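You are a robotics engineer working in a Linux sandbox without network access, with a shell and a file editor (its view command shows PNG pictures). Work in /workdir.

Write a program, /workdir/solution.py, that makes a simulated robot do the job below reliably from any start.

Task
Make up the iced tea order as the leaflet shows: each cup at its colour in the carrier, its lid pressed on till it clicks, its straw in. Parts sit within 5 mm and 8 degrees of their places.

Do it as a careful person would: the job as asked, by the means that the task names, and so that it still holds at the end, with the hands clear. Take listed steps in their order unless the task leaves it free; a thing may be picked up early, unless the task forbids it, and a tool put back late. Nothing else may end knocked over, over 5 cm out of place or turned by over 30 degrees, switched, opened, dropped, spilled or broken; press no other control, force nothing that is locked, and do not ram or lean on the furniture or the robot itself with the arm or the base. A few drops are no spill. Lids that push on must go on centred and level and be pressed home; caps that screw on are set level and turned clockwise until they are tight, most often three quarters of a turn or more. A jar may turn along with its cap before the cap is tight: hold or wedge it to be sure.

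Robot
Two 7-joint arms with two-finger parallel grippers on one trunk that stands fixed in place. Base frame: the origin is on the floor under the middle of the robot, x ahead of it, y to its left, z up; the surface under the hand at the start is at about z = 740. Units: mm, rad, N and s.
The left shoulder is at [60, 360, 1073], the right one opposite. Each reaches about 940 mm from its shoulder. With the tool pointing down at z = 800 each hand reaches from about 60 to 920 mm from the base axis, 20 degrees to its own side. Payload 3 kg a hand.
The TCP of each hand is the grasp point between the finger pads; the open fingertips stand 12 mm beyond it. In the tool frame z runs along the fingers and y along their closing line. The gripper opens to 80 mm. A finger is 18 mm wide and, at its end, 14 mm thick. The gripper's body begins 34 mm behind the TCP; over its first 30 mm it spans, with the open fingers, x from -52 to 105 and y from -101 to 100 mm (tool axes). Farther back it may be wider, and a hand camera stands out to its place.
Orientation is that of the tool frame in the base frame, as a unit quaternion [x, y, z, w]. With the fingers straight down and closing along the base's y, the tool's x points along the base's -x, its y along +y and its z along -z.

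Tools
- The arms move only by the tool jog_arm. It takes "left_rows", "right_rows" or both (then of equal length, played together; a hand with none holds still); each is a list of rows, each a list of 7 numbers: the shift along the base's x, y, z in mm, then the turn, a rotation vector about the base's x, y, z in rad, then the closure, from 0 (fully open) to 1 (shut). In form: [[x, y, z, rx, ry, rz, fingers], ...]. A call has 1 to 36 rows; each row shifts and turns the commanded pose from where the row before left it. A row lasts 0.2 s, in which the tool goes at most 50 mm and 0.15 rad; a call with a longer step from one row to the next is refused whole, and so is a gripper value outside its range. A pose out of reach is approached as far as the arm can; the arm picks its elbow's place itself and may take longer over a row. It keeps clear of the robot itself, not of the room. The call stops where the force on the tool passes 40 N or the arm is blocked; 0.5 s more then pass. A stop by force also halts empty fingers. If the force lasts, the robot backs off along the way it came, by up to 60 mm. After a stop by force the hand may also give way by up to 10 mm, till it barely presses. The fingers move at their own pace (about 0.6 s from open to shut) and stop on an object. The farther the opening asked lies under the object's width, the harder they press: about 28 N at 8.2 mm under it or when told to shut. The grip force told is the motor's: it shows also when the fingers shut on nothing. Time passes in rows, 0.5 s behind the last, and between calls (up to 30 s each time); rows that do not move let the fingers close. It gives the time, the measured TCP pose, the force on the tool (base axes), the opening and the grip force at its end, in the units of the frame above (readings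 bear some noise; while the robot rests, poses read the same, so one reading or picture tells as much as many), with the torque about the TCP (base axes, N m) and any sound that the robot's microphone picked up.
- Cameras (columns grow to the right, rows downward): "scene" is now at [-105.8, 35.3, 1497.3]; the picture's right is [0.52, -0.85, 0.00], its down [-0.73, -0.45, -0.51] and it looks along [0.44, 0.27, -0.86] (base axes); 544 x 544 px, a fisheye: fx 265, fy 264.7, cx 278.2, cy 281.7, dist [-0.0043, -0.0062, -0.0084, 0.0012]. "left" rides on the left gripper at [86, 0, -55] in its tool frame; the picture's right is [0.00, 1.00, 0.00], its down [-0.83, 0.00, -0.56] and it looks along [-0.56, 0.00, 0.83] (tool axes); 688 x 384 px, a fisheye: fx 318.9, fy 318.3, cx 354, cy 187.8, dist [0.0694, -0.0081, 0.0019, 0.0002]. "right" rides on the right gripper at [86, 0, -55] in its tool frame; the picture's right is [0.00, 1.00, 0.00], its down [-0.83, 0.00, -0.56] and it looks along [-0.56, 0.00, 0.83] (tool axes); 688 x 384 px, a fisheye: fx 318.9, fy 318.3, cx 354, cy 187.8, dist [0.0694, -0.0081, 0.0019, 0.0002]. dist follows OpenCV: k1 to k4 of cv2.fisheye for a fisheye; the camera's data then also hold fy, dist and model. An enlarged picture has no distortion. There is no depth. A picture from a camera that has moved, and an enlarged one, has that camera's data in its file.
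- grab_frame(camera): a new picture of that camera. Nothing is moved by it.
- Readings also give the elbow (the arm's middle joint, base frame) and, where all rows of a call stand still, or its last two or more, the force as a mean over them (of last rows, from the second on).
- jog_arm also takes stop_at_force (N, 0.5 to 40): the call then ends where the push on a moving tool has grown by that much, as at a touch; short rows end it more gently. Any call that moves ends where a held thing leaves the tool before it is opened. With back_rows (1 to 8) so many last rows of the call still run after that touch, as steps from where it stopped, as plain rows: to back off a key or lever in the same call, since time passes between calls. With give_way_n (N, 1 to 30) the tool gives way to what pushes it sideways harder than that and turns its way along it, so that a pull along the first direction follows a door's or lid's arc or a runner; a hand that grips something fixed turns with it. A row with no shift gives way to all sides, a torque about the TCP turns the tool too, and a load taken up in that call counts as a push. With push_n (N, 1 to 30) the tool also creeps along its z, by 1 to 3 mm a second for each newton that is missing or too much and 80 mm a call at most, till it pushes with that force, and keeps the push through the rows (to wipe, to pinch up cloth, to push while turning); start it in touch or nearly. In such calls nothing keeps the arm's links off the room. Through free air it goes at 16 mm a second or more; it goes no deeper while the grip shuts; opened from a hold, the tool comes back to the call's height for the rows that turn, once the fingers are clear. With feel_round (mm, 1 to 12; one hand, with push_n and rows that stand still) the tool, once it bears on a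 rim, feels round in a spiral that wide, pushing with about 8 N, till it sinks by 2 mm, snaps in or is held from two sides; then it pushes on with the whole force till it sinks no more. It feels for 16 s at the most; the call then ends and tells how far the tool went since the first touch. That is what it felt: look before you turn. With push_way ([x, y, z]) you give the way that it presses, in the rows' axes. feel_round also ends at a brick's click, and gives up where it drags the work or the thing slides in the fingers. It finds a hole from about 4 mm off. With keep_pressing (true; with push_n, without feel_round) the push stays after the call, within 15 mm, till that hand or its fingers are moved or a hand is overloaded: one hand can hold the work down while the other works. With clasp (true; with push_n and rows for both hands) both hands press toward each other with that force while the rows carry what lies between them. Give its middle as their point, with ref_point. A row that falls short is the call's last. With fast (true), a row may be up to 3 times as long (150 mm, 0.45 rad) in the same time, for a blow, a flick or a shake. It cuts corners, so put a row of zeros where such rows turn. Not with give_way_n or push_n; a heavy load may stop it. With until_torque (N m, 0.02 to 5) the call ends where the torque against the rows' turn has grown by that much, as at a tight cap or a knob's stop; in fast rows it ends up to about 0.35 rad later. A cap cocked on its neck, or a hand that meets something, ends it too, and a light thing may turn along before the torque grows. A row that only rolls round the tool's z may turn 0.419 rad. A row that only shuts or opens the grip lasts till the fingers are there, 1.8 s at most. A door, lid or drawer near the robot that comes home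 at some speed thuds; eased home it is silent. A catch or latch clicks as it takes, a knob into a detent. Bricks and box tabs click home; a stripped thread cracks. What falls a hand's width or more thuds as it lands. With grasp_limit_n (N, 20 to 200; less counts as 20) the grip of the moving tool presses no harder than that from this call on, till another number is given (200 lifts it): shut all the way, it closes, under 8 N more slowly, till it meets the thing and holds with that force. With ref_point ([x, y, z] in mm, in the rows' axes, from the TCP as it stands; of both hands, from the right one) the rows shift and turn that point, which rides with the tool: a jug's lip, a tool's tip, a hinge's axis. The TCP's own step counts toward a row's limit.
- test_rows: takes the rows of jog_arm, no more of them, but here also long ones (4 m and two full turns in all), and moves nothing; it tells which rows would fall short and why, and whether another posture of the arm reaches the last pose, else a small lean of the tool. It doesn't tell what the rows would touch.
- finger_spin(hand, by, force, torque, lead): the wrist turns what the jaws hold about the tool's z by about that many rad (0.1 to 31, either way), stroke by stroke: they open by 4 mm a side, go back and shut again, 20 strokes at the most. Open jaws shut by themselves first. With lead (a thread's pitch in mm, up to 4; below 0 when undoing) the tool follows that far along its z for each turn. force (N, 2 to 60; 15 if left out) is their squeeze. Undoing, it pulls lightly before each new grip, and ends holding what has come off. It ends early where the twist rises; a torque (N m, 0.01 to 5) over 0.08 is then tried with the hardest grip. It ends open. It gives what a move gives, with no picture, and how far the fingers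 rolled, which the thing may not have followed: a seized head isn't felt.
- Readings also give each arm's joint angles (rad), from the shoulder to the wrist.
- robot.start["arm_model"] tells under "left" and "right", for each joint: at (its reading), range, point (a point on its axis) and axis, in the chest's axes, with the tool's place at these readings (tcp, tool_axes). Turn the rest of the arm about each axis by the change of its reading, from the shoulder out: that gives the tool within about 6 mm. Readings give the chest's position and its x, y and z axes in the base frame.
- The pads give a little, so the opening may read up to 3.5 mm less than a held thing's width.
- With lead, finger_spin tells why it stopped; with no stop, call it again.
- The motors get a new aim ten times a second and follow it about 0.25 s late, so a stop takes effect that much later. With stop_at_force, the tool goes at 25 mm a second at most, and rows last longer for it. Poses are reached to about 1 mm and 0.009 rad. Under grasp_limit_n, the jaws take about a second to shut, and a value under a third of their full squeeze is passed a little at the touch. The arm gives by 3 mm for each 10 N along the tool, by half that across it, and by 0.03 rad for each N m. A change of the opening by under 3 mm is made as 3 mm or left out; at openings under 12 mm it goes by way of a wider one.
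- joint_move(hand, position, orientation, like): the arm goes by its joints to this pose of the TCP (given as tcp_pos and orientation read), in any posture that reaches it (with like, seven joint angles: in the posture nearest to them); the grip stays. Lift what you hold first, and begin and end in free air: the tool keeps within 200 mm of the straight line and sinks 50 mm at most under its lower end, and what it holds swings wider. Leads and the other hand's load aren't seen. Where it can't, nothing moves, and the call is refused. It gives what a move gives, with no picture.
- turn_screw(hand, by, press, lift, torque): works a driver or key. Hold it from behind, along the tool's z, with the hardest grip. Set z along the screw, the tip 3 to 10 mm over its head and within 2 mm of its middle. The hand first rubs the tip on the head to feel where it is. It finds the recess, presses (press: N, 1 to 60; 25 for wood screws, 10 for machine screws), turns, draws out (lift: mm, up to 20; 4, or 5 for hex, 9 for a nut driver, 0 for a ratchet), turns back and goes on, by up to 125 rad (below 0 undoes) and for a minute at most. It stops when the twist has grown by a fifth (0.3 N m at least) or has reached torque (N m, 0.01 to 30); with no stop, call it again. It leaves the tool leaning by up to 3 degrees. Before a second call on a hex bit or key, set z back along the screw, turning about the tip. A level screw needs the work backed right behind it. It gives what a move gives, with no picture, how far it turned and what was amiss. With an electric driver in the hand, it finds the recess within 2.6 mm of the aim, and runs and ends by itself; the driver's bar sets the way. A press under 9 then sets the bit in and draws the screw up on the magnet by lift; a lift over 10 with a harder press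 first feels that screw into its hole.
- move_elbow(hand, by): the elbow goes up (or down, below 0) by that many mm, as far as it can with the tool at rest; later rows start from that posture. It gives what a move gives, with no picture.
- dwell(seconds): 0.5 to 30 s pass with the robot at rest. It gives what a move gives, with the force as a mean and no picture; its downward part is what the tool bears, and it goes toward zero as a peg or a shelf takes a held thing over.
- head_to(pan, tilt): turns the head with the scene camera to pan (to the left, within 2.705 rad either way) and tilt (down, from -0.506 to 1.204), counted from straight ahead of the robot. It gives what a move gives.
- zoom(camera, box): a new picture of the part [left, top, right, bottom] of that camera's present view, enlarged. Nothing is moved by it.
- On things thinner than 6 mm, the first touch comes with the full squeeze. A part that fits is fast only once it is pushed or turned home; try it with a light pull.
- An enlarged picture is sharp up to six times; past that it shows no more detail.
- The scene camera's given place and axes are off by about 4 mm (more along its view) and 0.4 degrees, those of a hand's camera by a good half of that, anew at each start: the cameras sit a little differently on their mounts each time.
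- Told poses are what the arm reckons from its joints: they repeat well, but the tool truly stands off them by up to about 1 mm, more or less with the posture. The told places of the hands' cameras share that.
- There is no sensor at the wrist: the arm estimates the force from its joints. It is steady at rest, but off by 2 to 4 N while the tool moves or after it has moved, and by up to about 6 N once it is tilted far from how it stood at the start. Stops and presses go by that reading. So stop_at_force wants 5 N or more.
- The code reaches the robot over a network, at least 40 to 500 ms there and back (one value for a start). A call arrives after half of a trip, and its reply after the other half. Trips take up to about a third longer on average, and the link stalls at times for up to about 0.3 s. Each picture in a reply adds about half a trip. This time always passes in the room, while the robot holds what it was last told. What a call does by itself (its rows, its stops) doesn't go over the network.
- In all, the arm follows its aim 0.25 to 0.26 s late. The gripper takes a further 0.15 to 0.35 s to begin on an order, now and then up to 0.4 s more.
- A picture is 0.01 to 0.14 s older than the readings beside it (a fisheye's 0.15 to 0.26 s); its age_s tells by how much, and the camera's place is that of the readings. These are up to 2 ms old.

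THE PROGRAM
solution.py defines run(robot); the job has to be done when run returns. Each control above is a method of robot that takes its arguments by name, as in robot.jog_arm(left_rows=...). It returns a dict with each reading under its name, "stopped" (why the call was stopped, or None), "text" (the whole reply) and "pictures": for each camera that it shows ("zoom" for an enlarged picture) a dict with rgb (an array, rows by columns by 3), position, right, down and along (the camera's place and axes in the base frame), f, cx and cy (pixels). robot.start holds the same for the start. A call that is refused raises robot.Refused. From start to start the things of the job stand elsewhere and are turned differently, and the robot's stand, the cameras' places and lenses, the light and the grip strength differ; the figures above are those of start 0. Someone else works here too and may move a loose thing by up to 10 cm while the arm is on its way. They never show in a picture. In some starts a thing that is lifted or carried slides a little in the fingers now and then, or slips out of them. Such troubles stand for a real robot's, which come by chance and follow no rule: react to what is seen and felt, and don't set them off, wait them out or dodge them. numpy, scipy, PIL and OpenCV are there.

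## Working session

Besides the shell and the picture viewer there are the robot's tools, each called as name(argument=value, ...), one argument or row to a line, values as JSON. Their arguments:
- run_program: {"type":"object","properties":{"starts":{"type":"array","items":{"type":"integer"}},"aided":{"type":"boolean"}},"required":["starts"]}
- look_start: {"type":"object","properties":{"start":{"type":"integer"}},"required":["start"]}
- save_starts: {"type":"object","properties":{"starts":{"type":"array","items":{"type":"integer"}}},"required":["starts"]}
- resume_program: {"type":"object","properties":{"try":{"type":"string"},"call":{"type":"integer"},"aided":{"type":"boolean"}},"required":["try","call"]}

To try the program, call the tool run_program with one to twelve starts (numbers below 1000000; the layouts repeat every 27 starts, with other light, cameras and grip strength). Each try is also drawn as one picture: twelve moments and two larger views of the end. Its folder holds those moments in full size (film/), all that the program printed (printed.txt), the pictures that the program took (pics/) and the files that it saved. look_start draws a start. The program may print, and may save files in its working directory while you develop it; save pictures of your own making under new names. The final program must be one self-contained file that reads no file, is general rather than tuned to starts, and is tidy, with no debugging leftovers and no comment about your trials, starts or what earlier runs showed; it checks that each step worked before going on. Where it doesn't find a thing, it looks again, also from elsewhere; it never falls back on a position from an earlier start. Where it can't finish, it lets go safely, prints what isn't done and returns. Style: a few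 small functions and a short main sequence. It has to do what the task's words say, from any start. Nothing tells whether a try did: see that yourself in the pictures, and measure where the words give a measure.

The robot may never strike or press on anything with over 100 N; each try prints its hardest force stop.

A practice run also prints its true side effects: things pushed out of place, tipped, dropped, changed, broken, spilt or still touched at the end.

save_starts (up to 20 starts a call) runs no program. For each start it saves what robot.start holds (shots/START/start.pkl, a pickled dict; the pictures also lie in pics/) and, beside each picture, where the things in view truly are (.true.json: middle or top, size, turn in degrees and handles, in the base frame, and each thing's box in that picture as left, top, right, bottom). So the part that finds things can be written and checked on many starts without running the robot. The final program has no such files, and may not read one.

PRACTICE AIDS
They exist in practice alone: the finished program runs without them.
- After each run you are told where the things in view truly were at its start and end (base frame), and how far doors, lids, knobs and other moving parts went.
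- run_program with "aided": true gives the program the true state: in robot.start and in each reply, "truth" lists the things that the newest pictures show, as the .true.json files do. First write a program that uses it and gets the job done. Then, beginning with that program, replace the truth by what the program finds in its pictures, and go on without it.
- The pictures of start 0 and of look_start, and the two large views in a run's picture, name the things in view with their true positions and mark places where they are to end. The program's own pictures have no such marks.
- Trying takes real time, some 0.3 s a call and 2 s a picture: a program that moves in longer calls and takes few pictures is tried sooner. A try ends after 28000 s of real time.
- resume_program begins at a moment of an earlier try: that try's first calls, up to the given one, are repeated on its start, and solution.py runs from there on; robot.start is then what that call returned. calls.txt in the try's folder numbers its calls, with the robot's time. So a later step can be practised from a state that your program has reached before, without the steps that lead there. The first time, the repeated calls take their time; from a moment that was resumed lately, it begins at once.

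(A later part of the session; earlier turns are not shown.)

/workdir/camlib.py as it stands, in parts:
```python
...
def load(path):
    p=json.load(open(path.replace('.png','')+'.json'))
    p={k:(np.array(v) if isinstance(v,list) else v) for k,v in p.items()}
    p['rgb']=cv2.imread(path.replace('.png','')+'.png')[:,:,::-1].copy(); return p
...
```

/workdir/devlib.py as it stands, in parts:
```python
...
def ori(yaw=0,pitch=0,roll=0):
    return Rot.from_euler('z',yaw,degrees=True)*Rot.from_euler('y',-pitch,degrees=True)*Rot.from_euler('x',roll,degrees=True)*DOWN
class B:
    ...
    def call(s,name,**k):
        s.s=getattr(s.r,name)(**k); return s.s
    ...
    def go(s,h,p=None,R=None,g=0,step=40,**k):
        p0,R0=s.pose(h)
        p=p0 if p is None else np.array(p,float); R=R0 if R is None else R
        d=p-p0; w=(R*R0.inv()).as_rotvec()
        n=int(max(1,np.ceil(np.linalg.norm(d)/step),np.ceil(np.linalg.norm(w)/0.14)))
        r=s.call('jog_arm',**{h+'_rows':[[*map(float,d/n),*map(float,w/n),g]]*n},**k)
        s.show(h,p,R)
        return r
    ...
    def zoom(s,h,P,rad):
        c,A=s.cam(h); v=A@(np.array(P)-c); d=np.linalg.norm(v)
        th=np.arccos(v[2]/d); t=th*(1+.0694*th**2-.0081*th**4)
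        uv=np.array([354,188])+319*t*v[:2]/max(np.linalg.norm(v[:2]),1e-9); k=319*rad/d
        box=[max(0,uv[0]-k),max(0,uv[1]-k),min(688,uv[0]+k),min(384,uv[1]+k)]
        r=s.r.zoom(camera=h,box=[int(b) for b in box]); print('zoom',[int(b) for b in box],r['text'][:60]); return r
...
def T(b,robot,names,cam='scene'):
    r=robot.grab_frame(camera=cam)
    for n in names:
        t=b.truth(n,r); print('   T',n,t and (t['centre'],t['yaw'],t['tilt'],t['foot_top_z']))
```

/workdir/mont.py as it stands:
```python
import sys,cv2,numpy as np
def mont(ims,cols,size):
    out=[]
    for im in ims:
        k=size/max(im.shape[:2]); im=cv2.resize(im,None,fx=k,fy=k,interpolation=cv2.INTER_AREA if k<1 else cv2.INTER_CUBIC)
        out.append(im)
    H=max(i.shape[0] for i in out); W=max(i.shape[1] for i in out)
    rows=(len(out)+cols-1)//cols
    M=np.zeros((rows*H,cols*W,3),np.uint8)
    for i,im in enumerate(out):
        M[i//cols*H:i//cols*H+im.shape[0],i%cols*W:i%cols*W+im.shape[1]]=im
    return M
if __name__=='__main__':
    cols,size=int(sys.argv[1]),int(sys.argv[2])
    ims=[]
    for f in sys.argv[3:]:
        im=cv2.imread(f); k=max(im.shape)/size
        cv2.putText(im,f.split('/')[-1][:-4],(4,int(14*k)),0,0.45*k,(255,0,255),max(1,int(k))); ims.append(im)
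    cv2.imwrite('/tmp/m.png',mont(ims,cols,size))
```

run_program(
  starts=[0],
  aided=true,
)

```text
start 0: the program ran to its end; ended at 37 s after 22 calls; force stops 0; side effects: none; picture: runs/008_start0/film.png
truly, at the start (base frame, mm): pulp cup carrier middle [599.0, 148.0, 770.0], turned -41.0 degrees; yellow tea cup middle [810.0, 340.0, 800.0], turned -90.0 degrees; yellow straw middle [815.0, 140.0, 832.0], turned -90.0 degrees; green tea cup middle [779.0, 591.0, 765.0], turned -23.0 degrees; green straw middle [815.0, 90.0, 832.0], turned -90.0 degrees; red tea cup middle [539.0, 365.0, 765.0], turned 92.0 degrees; red straw middle [815.0, 190.0, 832.0], turned -90.0 degrees; yellow cup lid middle [785.0, -166.0, 760.0], turned -96.0 degrees; green cup lid middle [857.0, -48.0, 760.0], turned 61.0 degrees; red cup lid middle [716.0, -36.0, 760.0], turned 87.0 degrees; grey prep board middle [740.0, 140.0, 746.0], turned -90.0 degrees; wooden straw block middle [815.0, 140.0, 768.0], turned -90.0 degrees
truly, at the end (base frame, mm): pulp cup carrier middle [662.0, 141.0, 771.0], turned -90.0 degrees; yellow tea cup middle [810.0, 340.0, 800.0], turned -90.0 degrees; yellow straw middle [815.0, 140.0, 832.0], turned -90.0 degrees; green tea cup middle [779.0, 591.0, 765.0], turned -23.0 degrees; green straw middle [815.0, 90.0, 832.0], turned -90.0 degrees; red tea cup middle [539.0, 365.0, 765.0], turned 92.0 degrees; red straw middle [815.0, 190.0, 832.0], turned -90.0 degrees; yellow cup lid middle [785.0, -166.0, 760.0], turned -96.0 degrees; green cup lid middle [857.0, -48.0, 760.0], turned 61.0 degrees; red cup lid middle [716.0, -36.0, 760.0], turned 87.0 degrees; grey prep board middle [740.0, 140.0, 746.0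], turned -90.0 degrees; wooden straw block middle [815.0, 140.0, 768.0], turned -90.0 degrees; iced tea leaflet middle [1011.0, 125.0, 873.0], turned -90.0 degrees
2.2 right [ 400.1 -400.6 1050. ] err [ 0.1 -0.6  0. ] [ 0.11 -0.11  0.  ] F [-0.4, 0.1, -0.7] w 79.9 0.0 []
5.6 left [ 331.1  560.2 1100.6] err [1.1 0.2 0.6] [ 0.    0.   -0.11] F [0.7, -0.4, 1.3] w 79.9 0.0 []
10.6 left [537.3 365.8 899.9] err [-1.7  0.8 -0.1] [-0.21  0.14  0.16] F [0.1, -0.7, 0.4] w 79.9 0.0 []
zoom [228, 11, 473, 256] 2.46 times; it has an f, cx and cy of its own
14.6 left [538.9 364.4 899.7] err [-0.1 -0.6 -0.3] [-0.26  0.02 -0.1 ] F [-0.3, 0.1, -0.2] w 79.9 0.1 []
zoom [232, 9, 477, 254] 2.46 times; it has an f, cx and cy of its own
16.9 left [619.  170.9 899.8] err [-0.3 -0.5 -0.2] [ 0.17 -0.19  0.14] F [-0.6, -1.2, -0.5] w 35.7 0.1 []
   T pulp cup carrier ([599.0, 148.0, 770.0], -41.0, 5, [740.0, 800.0])
22.4 left [619.2 170.9 787.4] err [-0.1 -0.5  0.4] [-0.21  0.08  0.04] F [0.0, -0.5, 1.1] w 35.7 0.0 []
24.3 left [619.2 171.  787.4] err [0.  0.1 0. ] [ 0.15  0.07 -0.  ] F [0.1, -0.3, 1.0] w 16.3 16.4 []
   T pulp cup carrier ([599.0, 148.0, 770.0], -41.0, 5, [740.0, 800.0])
26.2 left [619.2 171.7 829.4] err [-0.1  0.3 -0.6] [0. 0. 0.] F [-0.1, -0.2, -1.8] w 16.0 16.9 []
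   T pulp cup carrier ([599.0, 148.0, 812.0], -41.0, 5, [782.0, 842.0])
29.0 left [693.4 140.1 831.1] err [0.4 0.1 1.1] [-0.08 -0.24  0.16] F [-0.9, -2.0, 0.6] w 16.0 16.6 []
   T pulp cup carrier ([662.0, 140.0, 813.0], -90.0, 5, [783.0, 843.0])
32.4 left [692.8 139.8 786.1] err [-0.2 -0.2  6.1] [ 0.08  0.24 -0.32] F [-0.2, -0.3, 1.4] w 16.3 16.4 ['stopped in row 11 (left hand): the force on the tool changed by as muc']
   T pulp cup carrier ([662.0, 141.0, 771.0], -90.0, 0, [752.0, 790.0])
33.9 left [692.9 139.8 786.1] err [0.1 0.  0. ] [0. 0. 0.] F [-0.2, -0.3, 1.3] w 36.0 0.1 []
36.4 left [692.8 139.6 949.7] err [-0.2 -0.4 -0.3] [ 0.16  0.   -0.  ] F [-0.7, -0.8, -1.2] w 36.0 0.1 []
   T pulp cup carrier ([662.0, 141.0, 771.0], -90.0, 0, [752.0, 790.0])
```

```bash
cd /workdir/runs/008_start0/pics; ls *.png; python3 /workdir/mont.py 3 500 *zoom.png $(ls *left.png | sed -n '3p;5p;7p')
```

```text
000_left.png
000_right.png
000_scene.png
005_zoom.png
008_zoom.png
010_zoom.png
013_left.png
017_left.png
019_left.png
022_left.png
024_left.png
028_left.png
```

View /tmp/m.png

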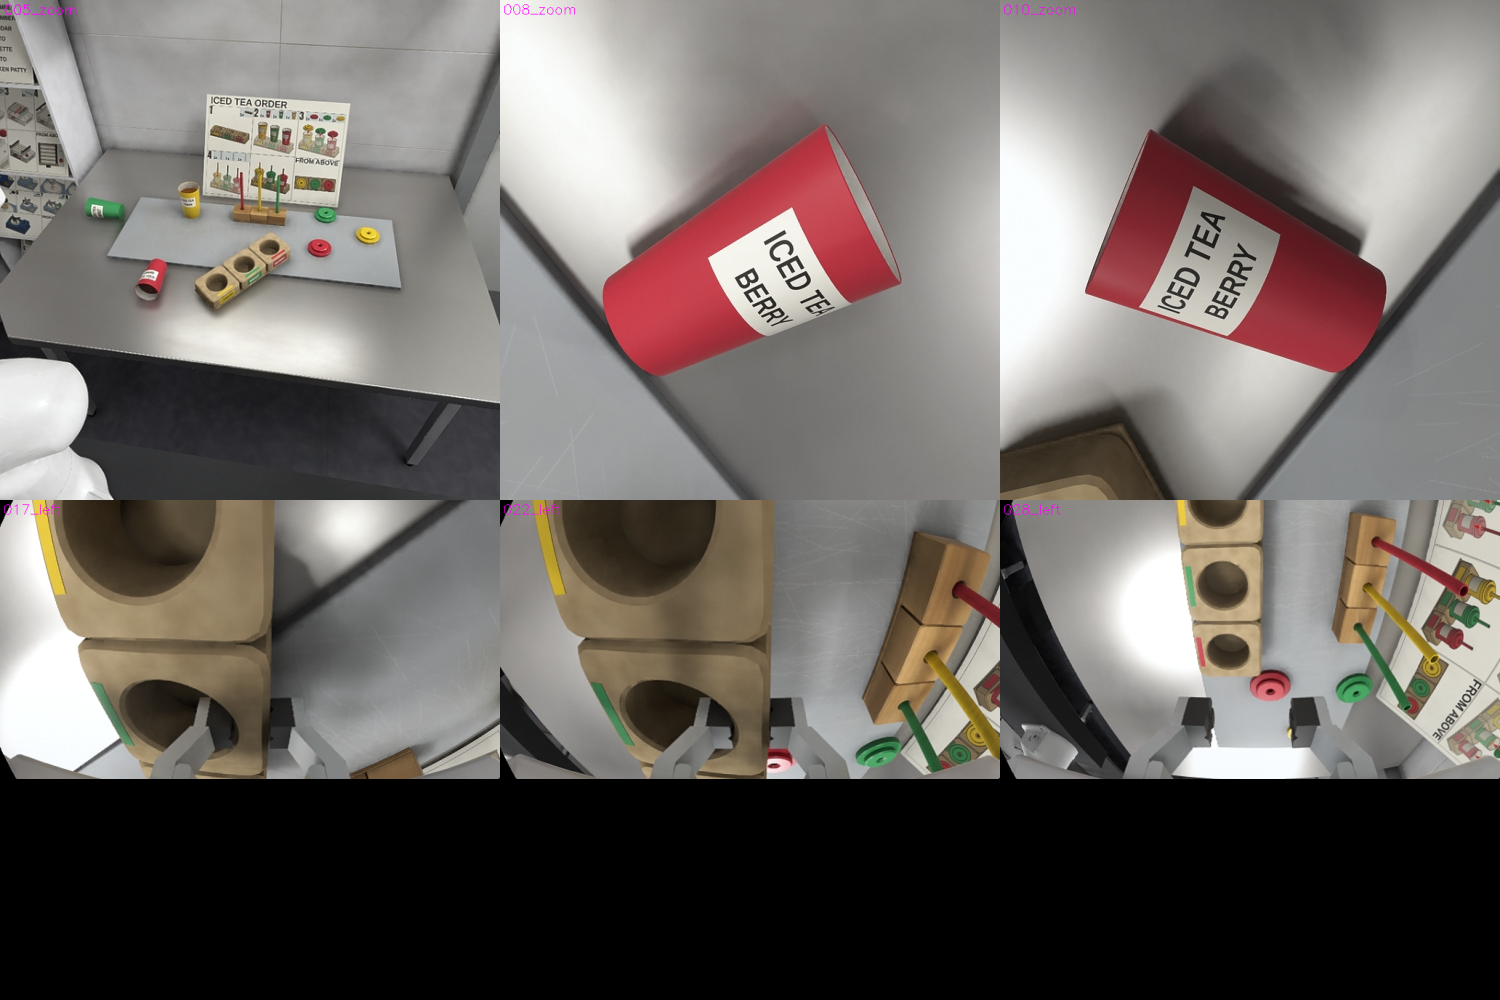

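```bash
cd /workdir && cat > body.py <<'E'
import io,contextlib
def run(robot):
  with contextlib.redirect_stdout(io.StringIO()):
    b=B(robot); out=[]
    truth={t['name']:t for t in robot.start['truth']}
    def keep(tag,cam,r):
        for t in r['truth']: truth[t['name']]=t
        out.append(dict(tag=tag,cam=cam,pic=r['pictures']['zoom'],truth=dict(truth),read={k:v for k,v in r.items() if k not in('pictures','truth','text')},state={k:v for k,v in b.s.items() if k not in('pictures','truth','text','arm_model')}))
    def rest(h): b.call('jog_arm',**{h+'_rows':[[0]*7]})
    b.go('right',[500,-230,1100],ori(25))
    b.go('left',[500,400,1100],ori(-15)); rest('left')
    for h in ('left','right'):
        keep('wide',h,robot.zoom(camera=h,box=[90,0,618,384]))
        keep('pads',h,robot.zoom(camera=h,box=[190,230,518,384]))
    b.call('head_to',pan=0.12,tilt=0.75)
    keep('scene','scene',robot.zoom(camera='scene',box=[130,170,420,400]))
    rng=np.random.default_rng(int(robot.start['left_tcp_pos'][0]*10))
    for h,names in (('left',['pulp cup carrier','red tea cup','green tea cup','yellow tea cup','yellow straw']),('right',['red cup lid','green cup lid','yellow cup lid'])):
        for n in names:
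            c=np.array(truth[n]['centre'])
            z=960 if h=='left' else 930
            b.go(h,[min(c[0],740)-20,c[1],z],ori(rng.uniform(-50,50))); rest(h)
            keep(n,h,b.zoom(h,c,170 if 'carr' in n else 100 if 'straw' in n else 80))
        if h=='left': b.go('left',[450,450,1100],ori(-15))
    pickle.dump(out,open('data.pkl','wb'))
E
cat devlib.py body.py > solution.py
```

```text
(no output)
```

run_program(
  starts=[0,2,11,20,21,24],
  aided=true,
)

```text
start 0: the program ran to its end; ended at 36 s after 34 calls; force stops 0; side effects: none; picture: runs/009_start0/film.png
truly, at the start (base frame, mm): pulp cup carrier middle [599.0, 148.0, 770.0], turned -41.0 degrees; yellow tea cup middle [810.0, 340.0, 800.0], turned -90.0 degrees; yellow straw middle [815.0, 140.0, 832.0], turned -90.0 degrees; green tea cup middle [779.0, 591.0, 765.0], turned -23.0 degrees; green straw middle [815.0, 90.0, 832.0], turned -90.0 degrees; red tea cup middle [539.0, 365.0, 765.0], turned 92.0 degrees; red straw middle [815.0, 190.0, 832.0], turned -90.0 degrees; yellow cup lid middle [785.0, -166.0, 760.0], turned -96.0 degrees; green cup lid middle [857.0, -48.0, 760.0], turned 61.0 degrees; red cup lid middle [716.0, -36.0, 760.0], turned 87.0 degrees; grey prep board middle [740.0, 140.0, 746.0], turned -90.0 degrees; wooden straw block middle [815.0, 140.0, 768.0], turned -90.0 degrees
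truly, at the end (base frame, mm): pulp cup carrier middle [599.0, 148.0, 770.0], turned -41.0 degrees; yellow tea cup middle [810.0, 340.0, 800.0], turned -90.0 degrees; yellow straw middle [815.0, 140.0, 832.0], turned -90.0 degrees; green tea cup middle [779.0, 591.0, 765.0], turned -23.0 degrees; green straw middle [815.0, 90.0, 832.0], turned -90.0 degrees; red tea cup middle [539.0, 365.0, 765.0], turned 92.0 degrees; red straw middle [815.0, 190.0, 832.0], turned -90.0 degrees; yellow cup lid middle [785.0, -166.0, 760.0], turned -96.0 degrees; green cup lid middle [857.0, -48.0, 760.0], turned 61.0 degrees; red cup lid middle [716.0, -36.0, 760.0], turned 87.0 degrees; grey prep board middle [740.0, 140.0, 746.0], turned -90.0 degrees; wooden straw block middle [815.0, 140.0, 768.0], turned -90.0 degrees; iced tea leaflet middle [1011.0, 125.0, 873.0], turned -90.0 degrees

start 2: the program ran to its end; ended at 43 s after 34 calls; force stops 0; side effects: none; picture: runs/009_start2/film.png
truly, at the start (base frame, mm): pulp cup carrier middle [549.0, -39.0, 770.0], turned 83.0 degrees; yellow tea cup middle [804.0, 151.0, 800.0], turned -79.0 degrees; yellow straw middle [760.0, -20.0, 832.0], turned -92.0 degrees; green tea cup middle [694.0, 317.0, 800.0], turned 37.0 degrees; green straw middle [758.0, -70.0, 832.0], turned -92.0 degrees; red tea cup middle [600.0, 157.0, 800.0], turned -137.0 degrees; red straw middle [761.0, 30.0, 832.0], turned -92.0 degrees; yellow cup lid middle [687.0, -352.0, 760.0], turned -169.0 degrees; green cup lid middle [720.0, -153.0, 760.0], turned 87.0 degrees; red cup lid middle [619.0, -216.0, 760.0], turned -92.0 degrees; grey prep board middle [685.0, -18.0, 746.0], turned -92.0 degrees; wooden straw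 block middle [760.0, -20.0, 768.0], turned -92.0 degrees; cucumber round middle [839.0, -260.0, 1466.0], turned -86.0 degrees; cucumber round middle [839.0, -350.0, 1466.0], turned -89.0 degrees; cherry tomato middle [839.0, -165.0, 1473.0], turned -90.0 degrees
truly, at the end (base frame, mm): pulp cup carrier middle [549.0, -39.0, 770.0], turned 83.0 degrees; yellow tea cup middle [804.0, 151.0, 800.0], turned -79.0 degrees; yellow straw middle [760.0, -20.0, 832.0], turned -92.0 degrees; green tea cup middle [694.0, 317.0, 800.0], turned 37.0 degrees; green straw middle [758.0, -70.0, 832.0], turned -92.0 degrees; red tea cup middle [600.0, 157.0, 800.0], turned -137.0 degrees; red straw middle [761.0, 30.0, 832.0], turned -92.0 degrees; yellow cup lid middle [687.0, -352.0, 760.0], turned -169.0 degrees; green cup lid middle [720.0, -153.0, 760.0], turned 87.0 degrees; red cup lid middle [619.0, -216.0, 760.0], turned -92.0 degrees; wooden straw block middle [760.0, -20.0, 768.0], turned -92.0 degrees; grey prep board middle [685.0, -18.0, 746.0], turned -92.0 degrees

start 11: the program ran to its end; ended at 31 s after 34 calls; force stops 0; side effects: none; picture: runs/009_start11/film.png
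truly, at the start (base frame, mm): pulp cup carrier middle [567.0, 187.0, 771.0], turned -143.0 degrees; yellow tea cup middle [786.0, 397.0, 800.0], turned 55.0 degrees; yellow straw middle [758.0, 213.0, 832.0], turned -89.0 degrees; green tea cup middle [726.0, 553.0, 800.0], turned 137.0 degrees; green straw middle [759.0, 163.0, 832.0], turned -89.0 degrees; red tea cup middle [660.0, 415.0, 800.0], turned 32.0 degrees; red straw middle [756.0, 263.0, 832.0], turned -89.0 degrees; yellow cup lid middle [707.0, -107.0, 760.0], turned -39.0 degrees; green cup lid middle [803.0, 75.0, 760.0], turned 105.0 degrees; red cup lid middle [646.0, 32.0, 760.0], turned -94.0 degrees; grey prep board middle [683.0, 211.0, 746.0], turned -89.0 degrees; wooden straw block middle [757.0, 213.0, 768.0], turned -89.0 degrees
truly, at the end (base frame, mm): pulp cup carrier middle [567.0, 187.0, 771.0], turned -143.0 degrees; yellow tea cup middle [786.0, 397.0, 800.0], turned 55.0 degrees; yellow straw middle [758.0, 213.0, 832.0], turned -89.0 degrees; green tea cup middle [726.0, 553.0, 800.0], turned 137.0 degrees; green straw middle [759.0, 163.0, 832.0], turned -89.0 degrees; red tea cup middle [660.0, 415.0, 800.0], turned 32.0 degrees; red straw middle [756.0, 263.0, 832.0], turned -89.0 degrees; yellow cup lid middle [707.0, -107.0, 760.0], turned -39.0 degrees; green cup lid middle [803.0, 75.0, 760.0], turned 105.0 degrees; red cup lid middle [646.0, 32.0, 760.0], turned -94.0 degrees; wooden straw block middle [757.0, 213.0, 768.0], turned -89.0 degrees; grey prep board middle [683.0, 211.0, 746.0], turned -89.0 degrees; iced tea leaflet middle [966.0, 213.0, 873.0], turned -89.0 degrees

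start 20: the program ran to its end; ended at 42 s after 34 calls; force stops 0; side effects: none; picture: runs/009_start20/film.png
truly, at the start (base frame, mm): pulp cup carrier middle [685.0, 206.0, 771.0], turned -94.0 degrees; yellow tea cup middle [798.0, 328.0, 800.0], turned -125.0 degrees; yellow straw middle [815.0, 198.0, 832.0], turned -94.0 degrees; green tea cup middle [765.0, 428.0, 800.0], turned -8.0 degrees; green straw middle [812.0, 148.0, 832.0], turned -94.0 degrees; red tea cup middle [547.0, 418.0, 765.0], turned -98.0 degrees; red straw middle [818.0, 248.0, 832.0], turned -94.0 degrees; yellow cup lid middle [742.0, -160.0, 760.0], turned 135.0 degrees; green cup lid middle [851.0, 41.0, 760.0], turned 67.0 degrees; red cup lid middle [673.0, 25.0, 760.0], turned 176.0 degrees; grey prep board middle [740.0, 203.0, 746.0], turned -94.0 degrees; wooden straw block middle [815.0, 198.0, 768.0], turned -94.0 degrees
truly, at the end (base frame, mm): pulp cup carrier middle [685.0, 206.0, 771.0], turned -94.0 degrees; yellow tea cup middle [798.0, 328.0, 800.0], turned -125.0 degrees; yellow straw middle [815.0, 198.0, 832.0], turned -94.0 degrees; green tea cup middle [765.0, 428.0, 800.0], turned -8.0 degrees; green straw middle [812.0, 148.0, 832.0], turned -94.0 degrees; red tea cup middle [547.0, 418.0, 765.0], turned -98.0 degrees; red straw middle [818.0, 248.0, 832.0], turned -94.0 degrees; yellow cup lid middle [742.0, -160.0, 760.0], turned 135.0 degrees; green cup lid middle [851.0, 41.0, 760.0], turned 67.0 degrees; red cup lid middle [673.0, 25.0, 760.0], turned 176.0 degrees; wooden straw block middle [815.0, 198.0, 768.0], turned -94.0 degrees; grey prep board middle [740.0, 203.0, 746.0], turned -94.0 degrees

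start 21: the program ran to its end; ended at 41 s after 34 calls; force stops 0; side effects: none; picture: runs/009_start21/film.png
truly, at the start (base frame, mm): pulp cup carrier middle [517.0, 67.0, 771.0], turned 164.0 degrees; yellow tea cup middle [713.0, 211.0, 800.0], turned 67.0 degrees; yellow straw middle [725.0, 61.0, 832.0], turned -89.0 degrees; green tea cup middle [659.0, 337.0, 800.0], turned -95.0 degrees; green straw middle [726.0, 11.0, 832.0], turned -89.0 degrees; red tea cup middle [573.0, 275.0, 800.0], turned 159.0 degrees; red straw middle [724.0, 111.0, 832.0], turned -89.0 degrees; yellow cup lid middle [709.0, -262.0, 760.0], turned -95.0 degrees; green cup lid middle [758.0, -117.0, 760.0], turned 93.0 degrees; red cup lid middle [521.0, -190.0, 759.0], turned 107.0 degrees; grey prep board middle [650.0, 59.0, 746.0], turned -89.0 degrees; wooden straw block middle [725.0, 61.0, 768.0], turned -89.0 degrees; cucumber round middle [789.0, -210.0, 1466.0], turned -86.0 degrees; cucumber round middle [789.0, -300.0, 1466.0], turned -89.0 degrees
truly, at the end (base frame, mm): pulp cup carrier middle [517.0, 67.0, 771.0], turned 164.0 degrees; yellow tea cup middle [713.0, 211.0, 800.0], turned 67.0 degrees; yellow straw middle [725.0, 61.0, 832.0], turned -89.0 degrees; green tea cup middle [659.0, 337.0, 800.0], turned -95.0 degrees; green straw middle [726.0, 11.0, 832.0], turned -89.0 degrees; red tea cup middle [573.0, 275.0, 800.0], turned 159.0 degrees; red straw middle [724.0, 111.0, 832.0], turned -89.0 degrees; yellow cup lid middle [709.0, -262.0, 760.0], turned -95.0 degrees; green cup lid middle [758.0, -117.0, 760.0], turned 93.0 degrees; red cup lid middle [521.0, -190.0, 759.0], turned 107.0 degrees; wooden straw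 block middle [725.0, 61.0, 768.0], turned -89.0 degrees; grey prep board middle [650.0, 59.0, 746.0], turned -89.0 degrees; iced tea leaflet middle [916.0, 27.0, 873.0], turned -87.0 degrees

start 24: the program ran to its end; ended at 35 s after 34 calls; force stops 0; side effects: none; picture: runs/009_start24/film.png
truly, at the start (base frame, mm): pulp cup carrier middle [527.0, 10.0, 771.0], turned -18.0 degrees; yellow tea cup middle [707.0, 163.0, 800.0], turned -20.0 degrees; yellow straw middle [717.0, -5.0, 832.0], turned -92.0 degrees; green tea cup middle [694.0, 332.0, 800.0], turned 63.0 degrees; green straw middle [716.0, -55.0, 832.0], turned -92.0 degrees; red tea cup middle [602.0, 131.0, 800.0], turned -165.0 degrees; red straw middle [719.0, 45.0, 832.0], turned -92.0 degrees; yellow cup lid middle [664.0, -301.0, 760.0], turned 65.0 degrees; green cup lid middle [760.0, -140.0, 760.0], turned -102.0 degrees; red cup lid middle [577.0, -232.0, 760.0], turned -5.0 degrees; wooden straw block middle [717.0, -5.0, 768.0], turned -92.0 degrees; grey prep board middle [642.0, -3.0, 746.0], turned -92.0 degrees; small toast square middle [789.0, 240.0, 1468.0], turned -93.0 degrees; frankfurter piece middle [789.0, 145.0, 1470.0], turned -91.0 degrees; iced tea leaflet middle [910.0, -10.0, 873.0], turned -90.0 degrees; small toast square middle [789.0, 330.0, 1468.0], turned -95.0 degrees
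truly, at the end (base frame, mm): pulp cup carrier middle [527.0, 10.0, 771.0], turned -18.0 degrees; yellow tea cup middle [707.0, 163.0, 800.0], turned -20.0 degrees; yellow straw middle [717.0, -5.0, 832.0], turned -92.0 degrees; green tea cup middle [694.0, 332.0, 800.0], turned 63.0 degrees; green straw middle [716.0, -55.0, 832.0], turned -92.0 degrees; red tea cup middle [602.0, 131.0, 800.0], turned -165.0 degrees; red straw middle [719.0, 45.0, 832.0], turned -92.0 degrees; yellow cup lid middle [664.0, -301.0, 760.0], turned 65.0 degrees; green cup lid middle [760.0, -140.0, 760.0], turned -102.0 degrees; red cup lid middle [577.0, -232.0, 760.0], turned -5.0 degrees; wooden straw block middle [717.0, -5.0, 768.0], turned -92.0 degrees; grey prep board middle [642.0, -3.0, 746.0], turned -92.0 degrees; iced tea leaflet middle [910.0, -10.0, 873.0], turned -90.0 degrees
```

```bash
cd /workdir; ls runs runs/*start24
```

```text
runs:
002_start1
004_start17
005_start17
006_start17
007_start17
008_start0
009_start0
009_start11
009_start2
009_start20
009_start21
009_start24

runs/009_start24:
calls.txt
data.pkl
film
film.png
pics
printed.txt
solution.py
```

```bash
cd /workdir; python3 - <<'E'
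import pickle,cv2
from mont import mont
ims=[]
for s in (0,11,20,21):
    D=pickle.load(open(f'runs/009_start{s}/data.pkl','rb'))
    ims+=[D[i]['pic']['rgb'][:,:,::-1] for i in (0,2,4,1)]
cv2.imwrite('/tmp/m.png',mont(ims,4,400))
E
```

```text
(no output)
```

View /tmp/m.png

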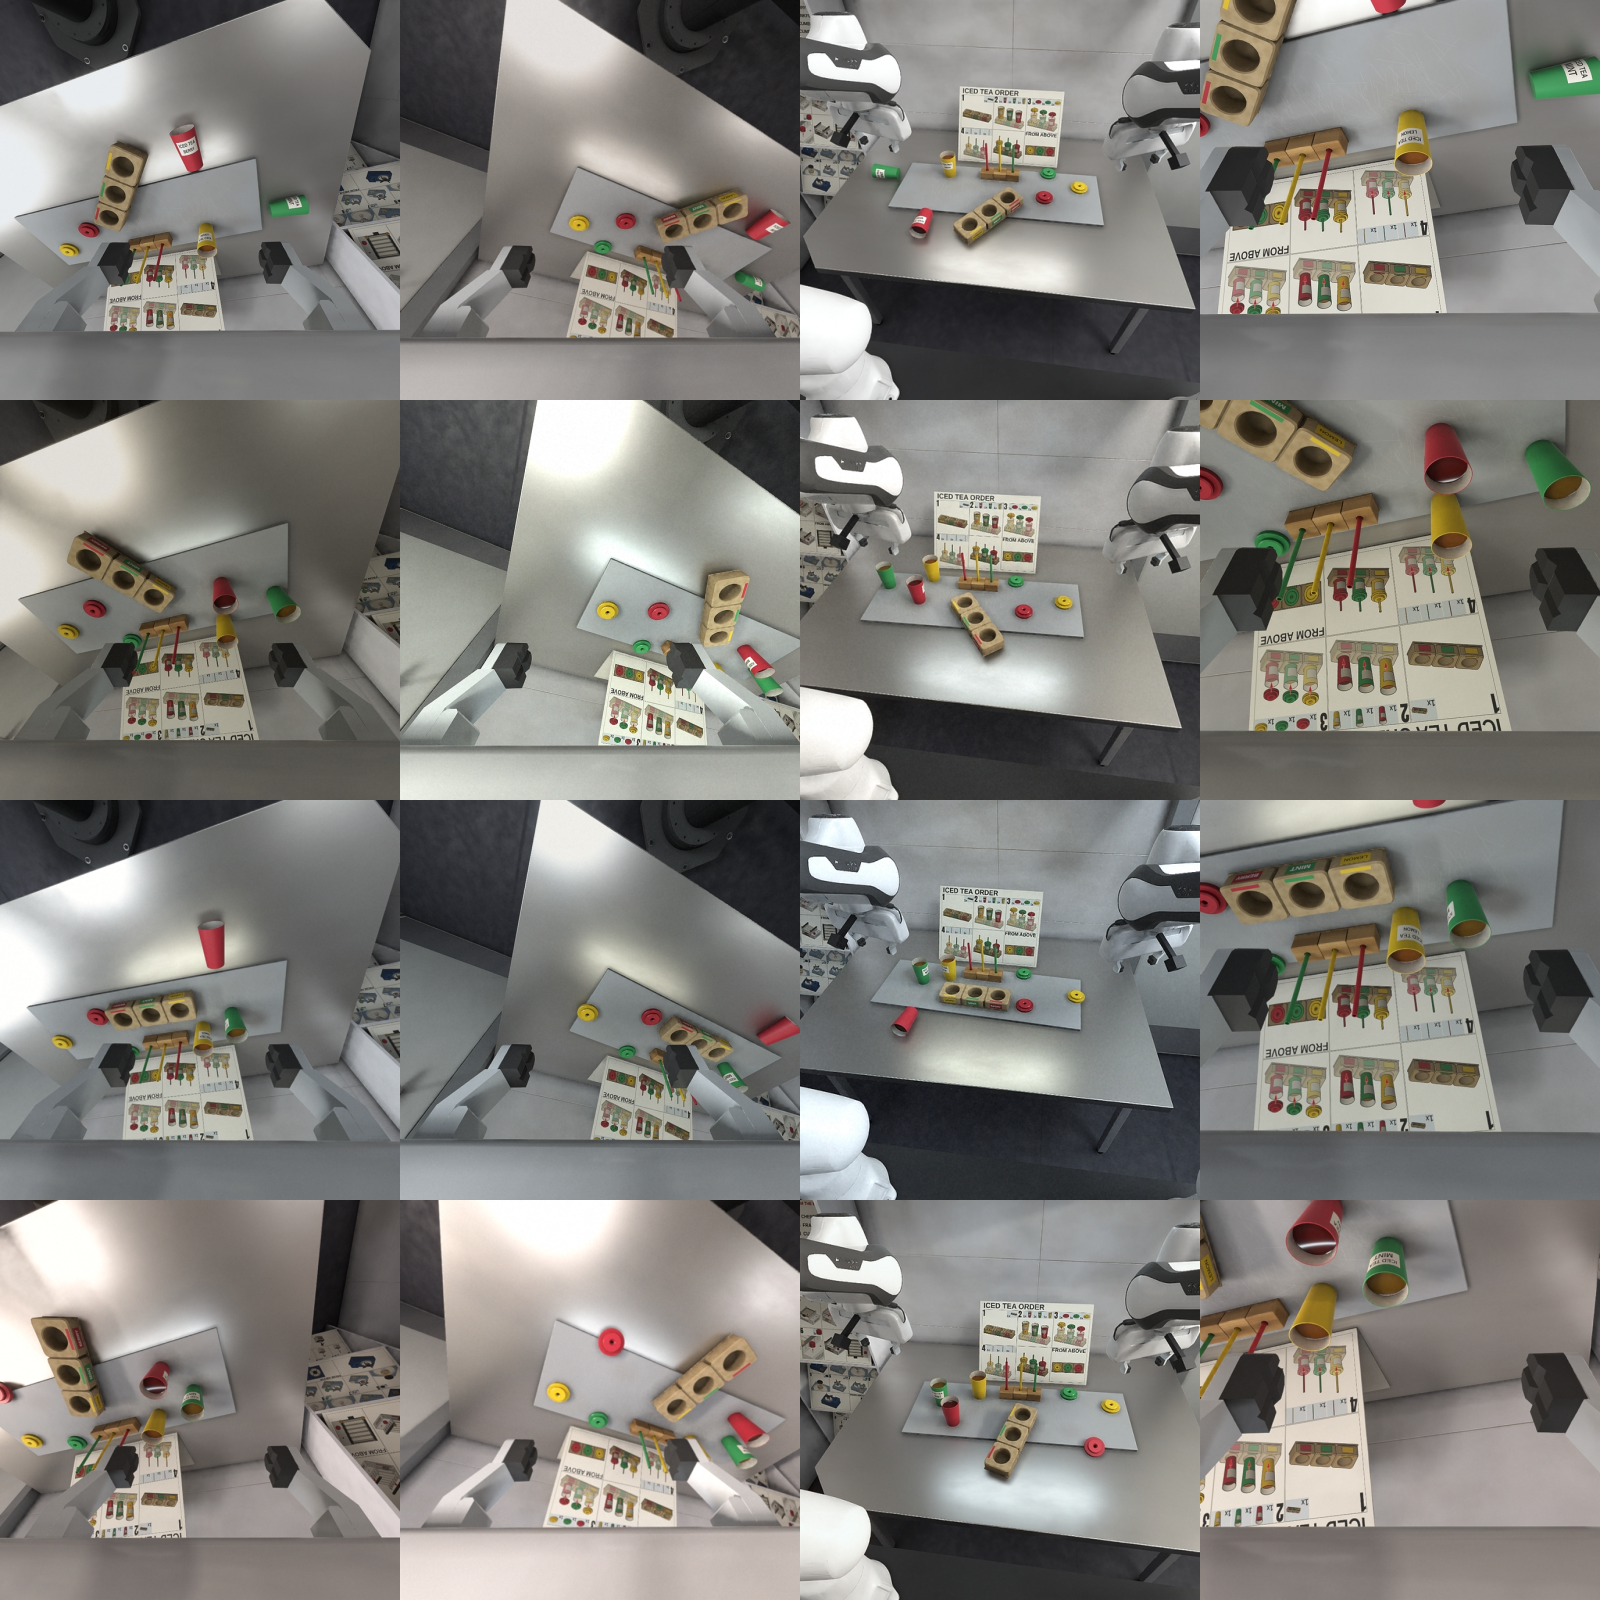

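```bash
cd /workdir; python3 - <<'E'
import pickle,cv2,numpy as np
from mont import mont
np.set_printoptions(precision=2,suppress=True,linewidth=200)
ims=[]
H=np.zeros((360,101))
for s in (0,2,11,20,21,24):
    D=pickle.load(open(f'runs/009_start{s}/data.pkl','rb'))
    row=[]
    for d in D:
        im=d['pic']['rgb'].astype(np.float32)
        px=im[::4,::4].reshape(-1,3); mx=px.max(1); mn=px.min(1)
        g=np.median((px/(px.mean(1,keepdims=True)+1e-3))[(mx-mn<.25*mx)&(mx>40)&(mx<245)],0)
        row.append(f"{g[0]/g[1]:.2f}/{g[2]/g[1]:.2f}")
        hsv=cv2.cvtColor(cv2.GaussianBlur(im/g/255,(0,0),1),cv2.COLOR_RGB2HSV)
        if d['tag'] not in('wide','pads','scene'):
            m=hsv[...,2]>.12
            np.add.at(H,(hsv[...,0][m].astype(int)%360,(hsv[...,1][m]*100).astype(int)),1)
    print(s,' '.join(row))
    if s in(11,21): ims+=[D[i]['pic']['rgb'][:,:,::-1] for i in (5,6,8,9,10)]
Hh=np.roll(H,40,0)[:240].T[::-1]
hist=cv2.applyColorMap((np.clip(np.log1p(Hh)/11,0,1)*255).astype(np.uint8),cv2.COLORMAP_JET)
hist=cv2.resize(hist,(1440,303),interpolation=cv2.INTER_NEAREST)
for h in range(-40,200,10): cv2.line(hist,((h+40)*6,295),((h+40)*6,303),(255,255,255)); cv2.putText(hist,str(h),((h+40)*6-8,290),0,.35,(255,255,255))
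for s in range(10,100,10): cv2.putText(hist,str(s),(0,303-3*s+3),0,.35,(255,255,255))
cv2.imwrite('/tmp/m.png',np.vstack([mont(ims,5,288),hist]))
E
```

```text
0 1.00/0.99 1.00/1.00 1.03/0.98 1.03/0.97 1.01/0.99 1.00/0.98 1.01/0.98 1.01/0.97 1.00/0.98 1.01/0.98 1.02/0.99 1.03/0.97 1.01/0.99
2 1.02/1.16 1.02/1.16 1.03/0.99 1.02/1.00 1.05/1.00 1.03/1.15 1.01/1.17 1.01/1.17 1.04/1.12 1.02/1.16 1.00/1.01 1.00/1.01 1.00/1.01
11 1.02/0.93 1.02/0.93 0.98/0.96 0.98/0.95 1.00/0.97 1.00/0.94 1.00/0.94 1.00/0.93 1.02/0.92 1.02/0.92 0.96/0.98 0.97/0.94 0.96/0.97
20 0.98/1.00 0.98/0.99 0.97/1.00 0.97/0.99 0.96/1.02 0.98/0.99 1.00/0.94 0.97/0.98 0.99/0.97 0.99/0.95 0.96/1.00 0.98/0.97 0.97/0.99
21 1.06/0.96 1.06/0.97 1.06/0.97 1.05/0.97 1.00/0.99 1.05/0.97 1.04/0.98 1.03/0.98 1.05/0.96 1.05/0.96 1.02/1.00 1.03/0.98 1.03/0.99
24 1.00/0.96 1.00/0.97 1.08/0.94 1.07/0.95 1.04/0.95 0.99/0.96 0.98/0.98 0.98/0.97 1.00/0.95 0.99/0.96 1.05/0.96 1.05/0.95 1.05/0.96
```

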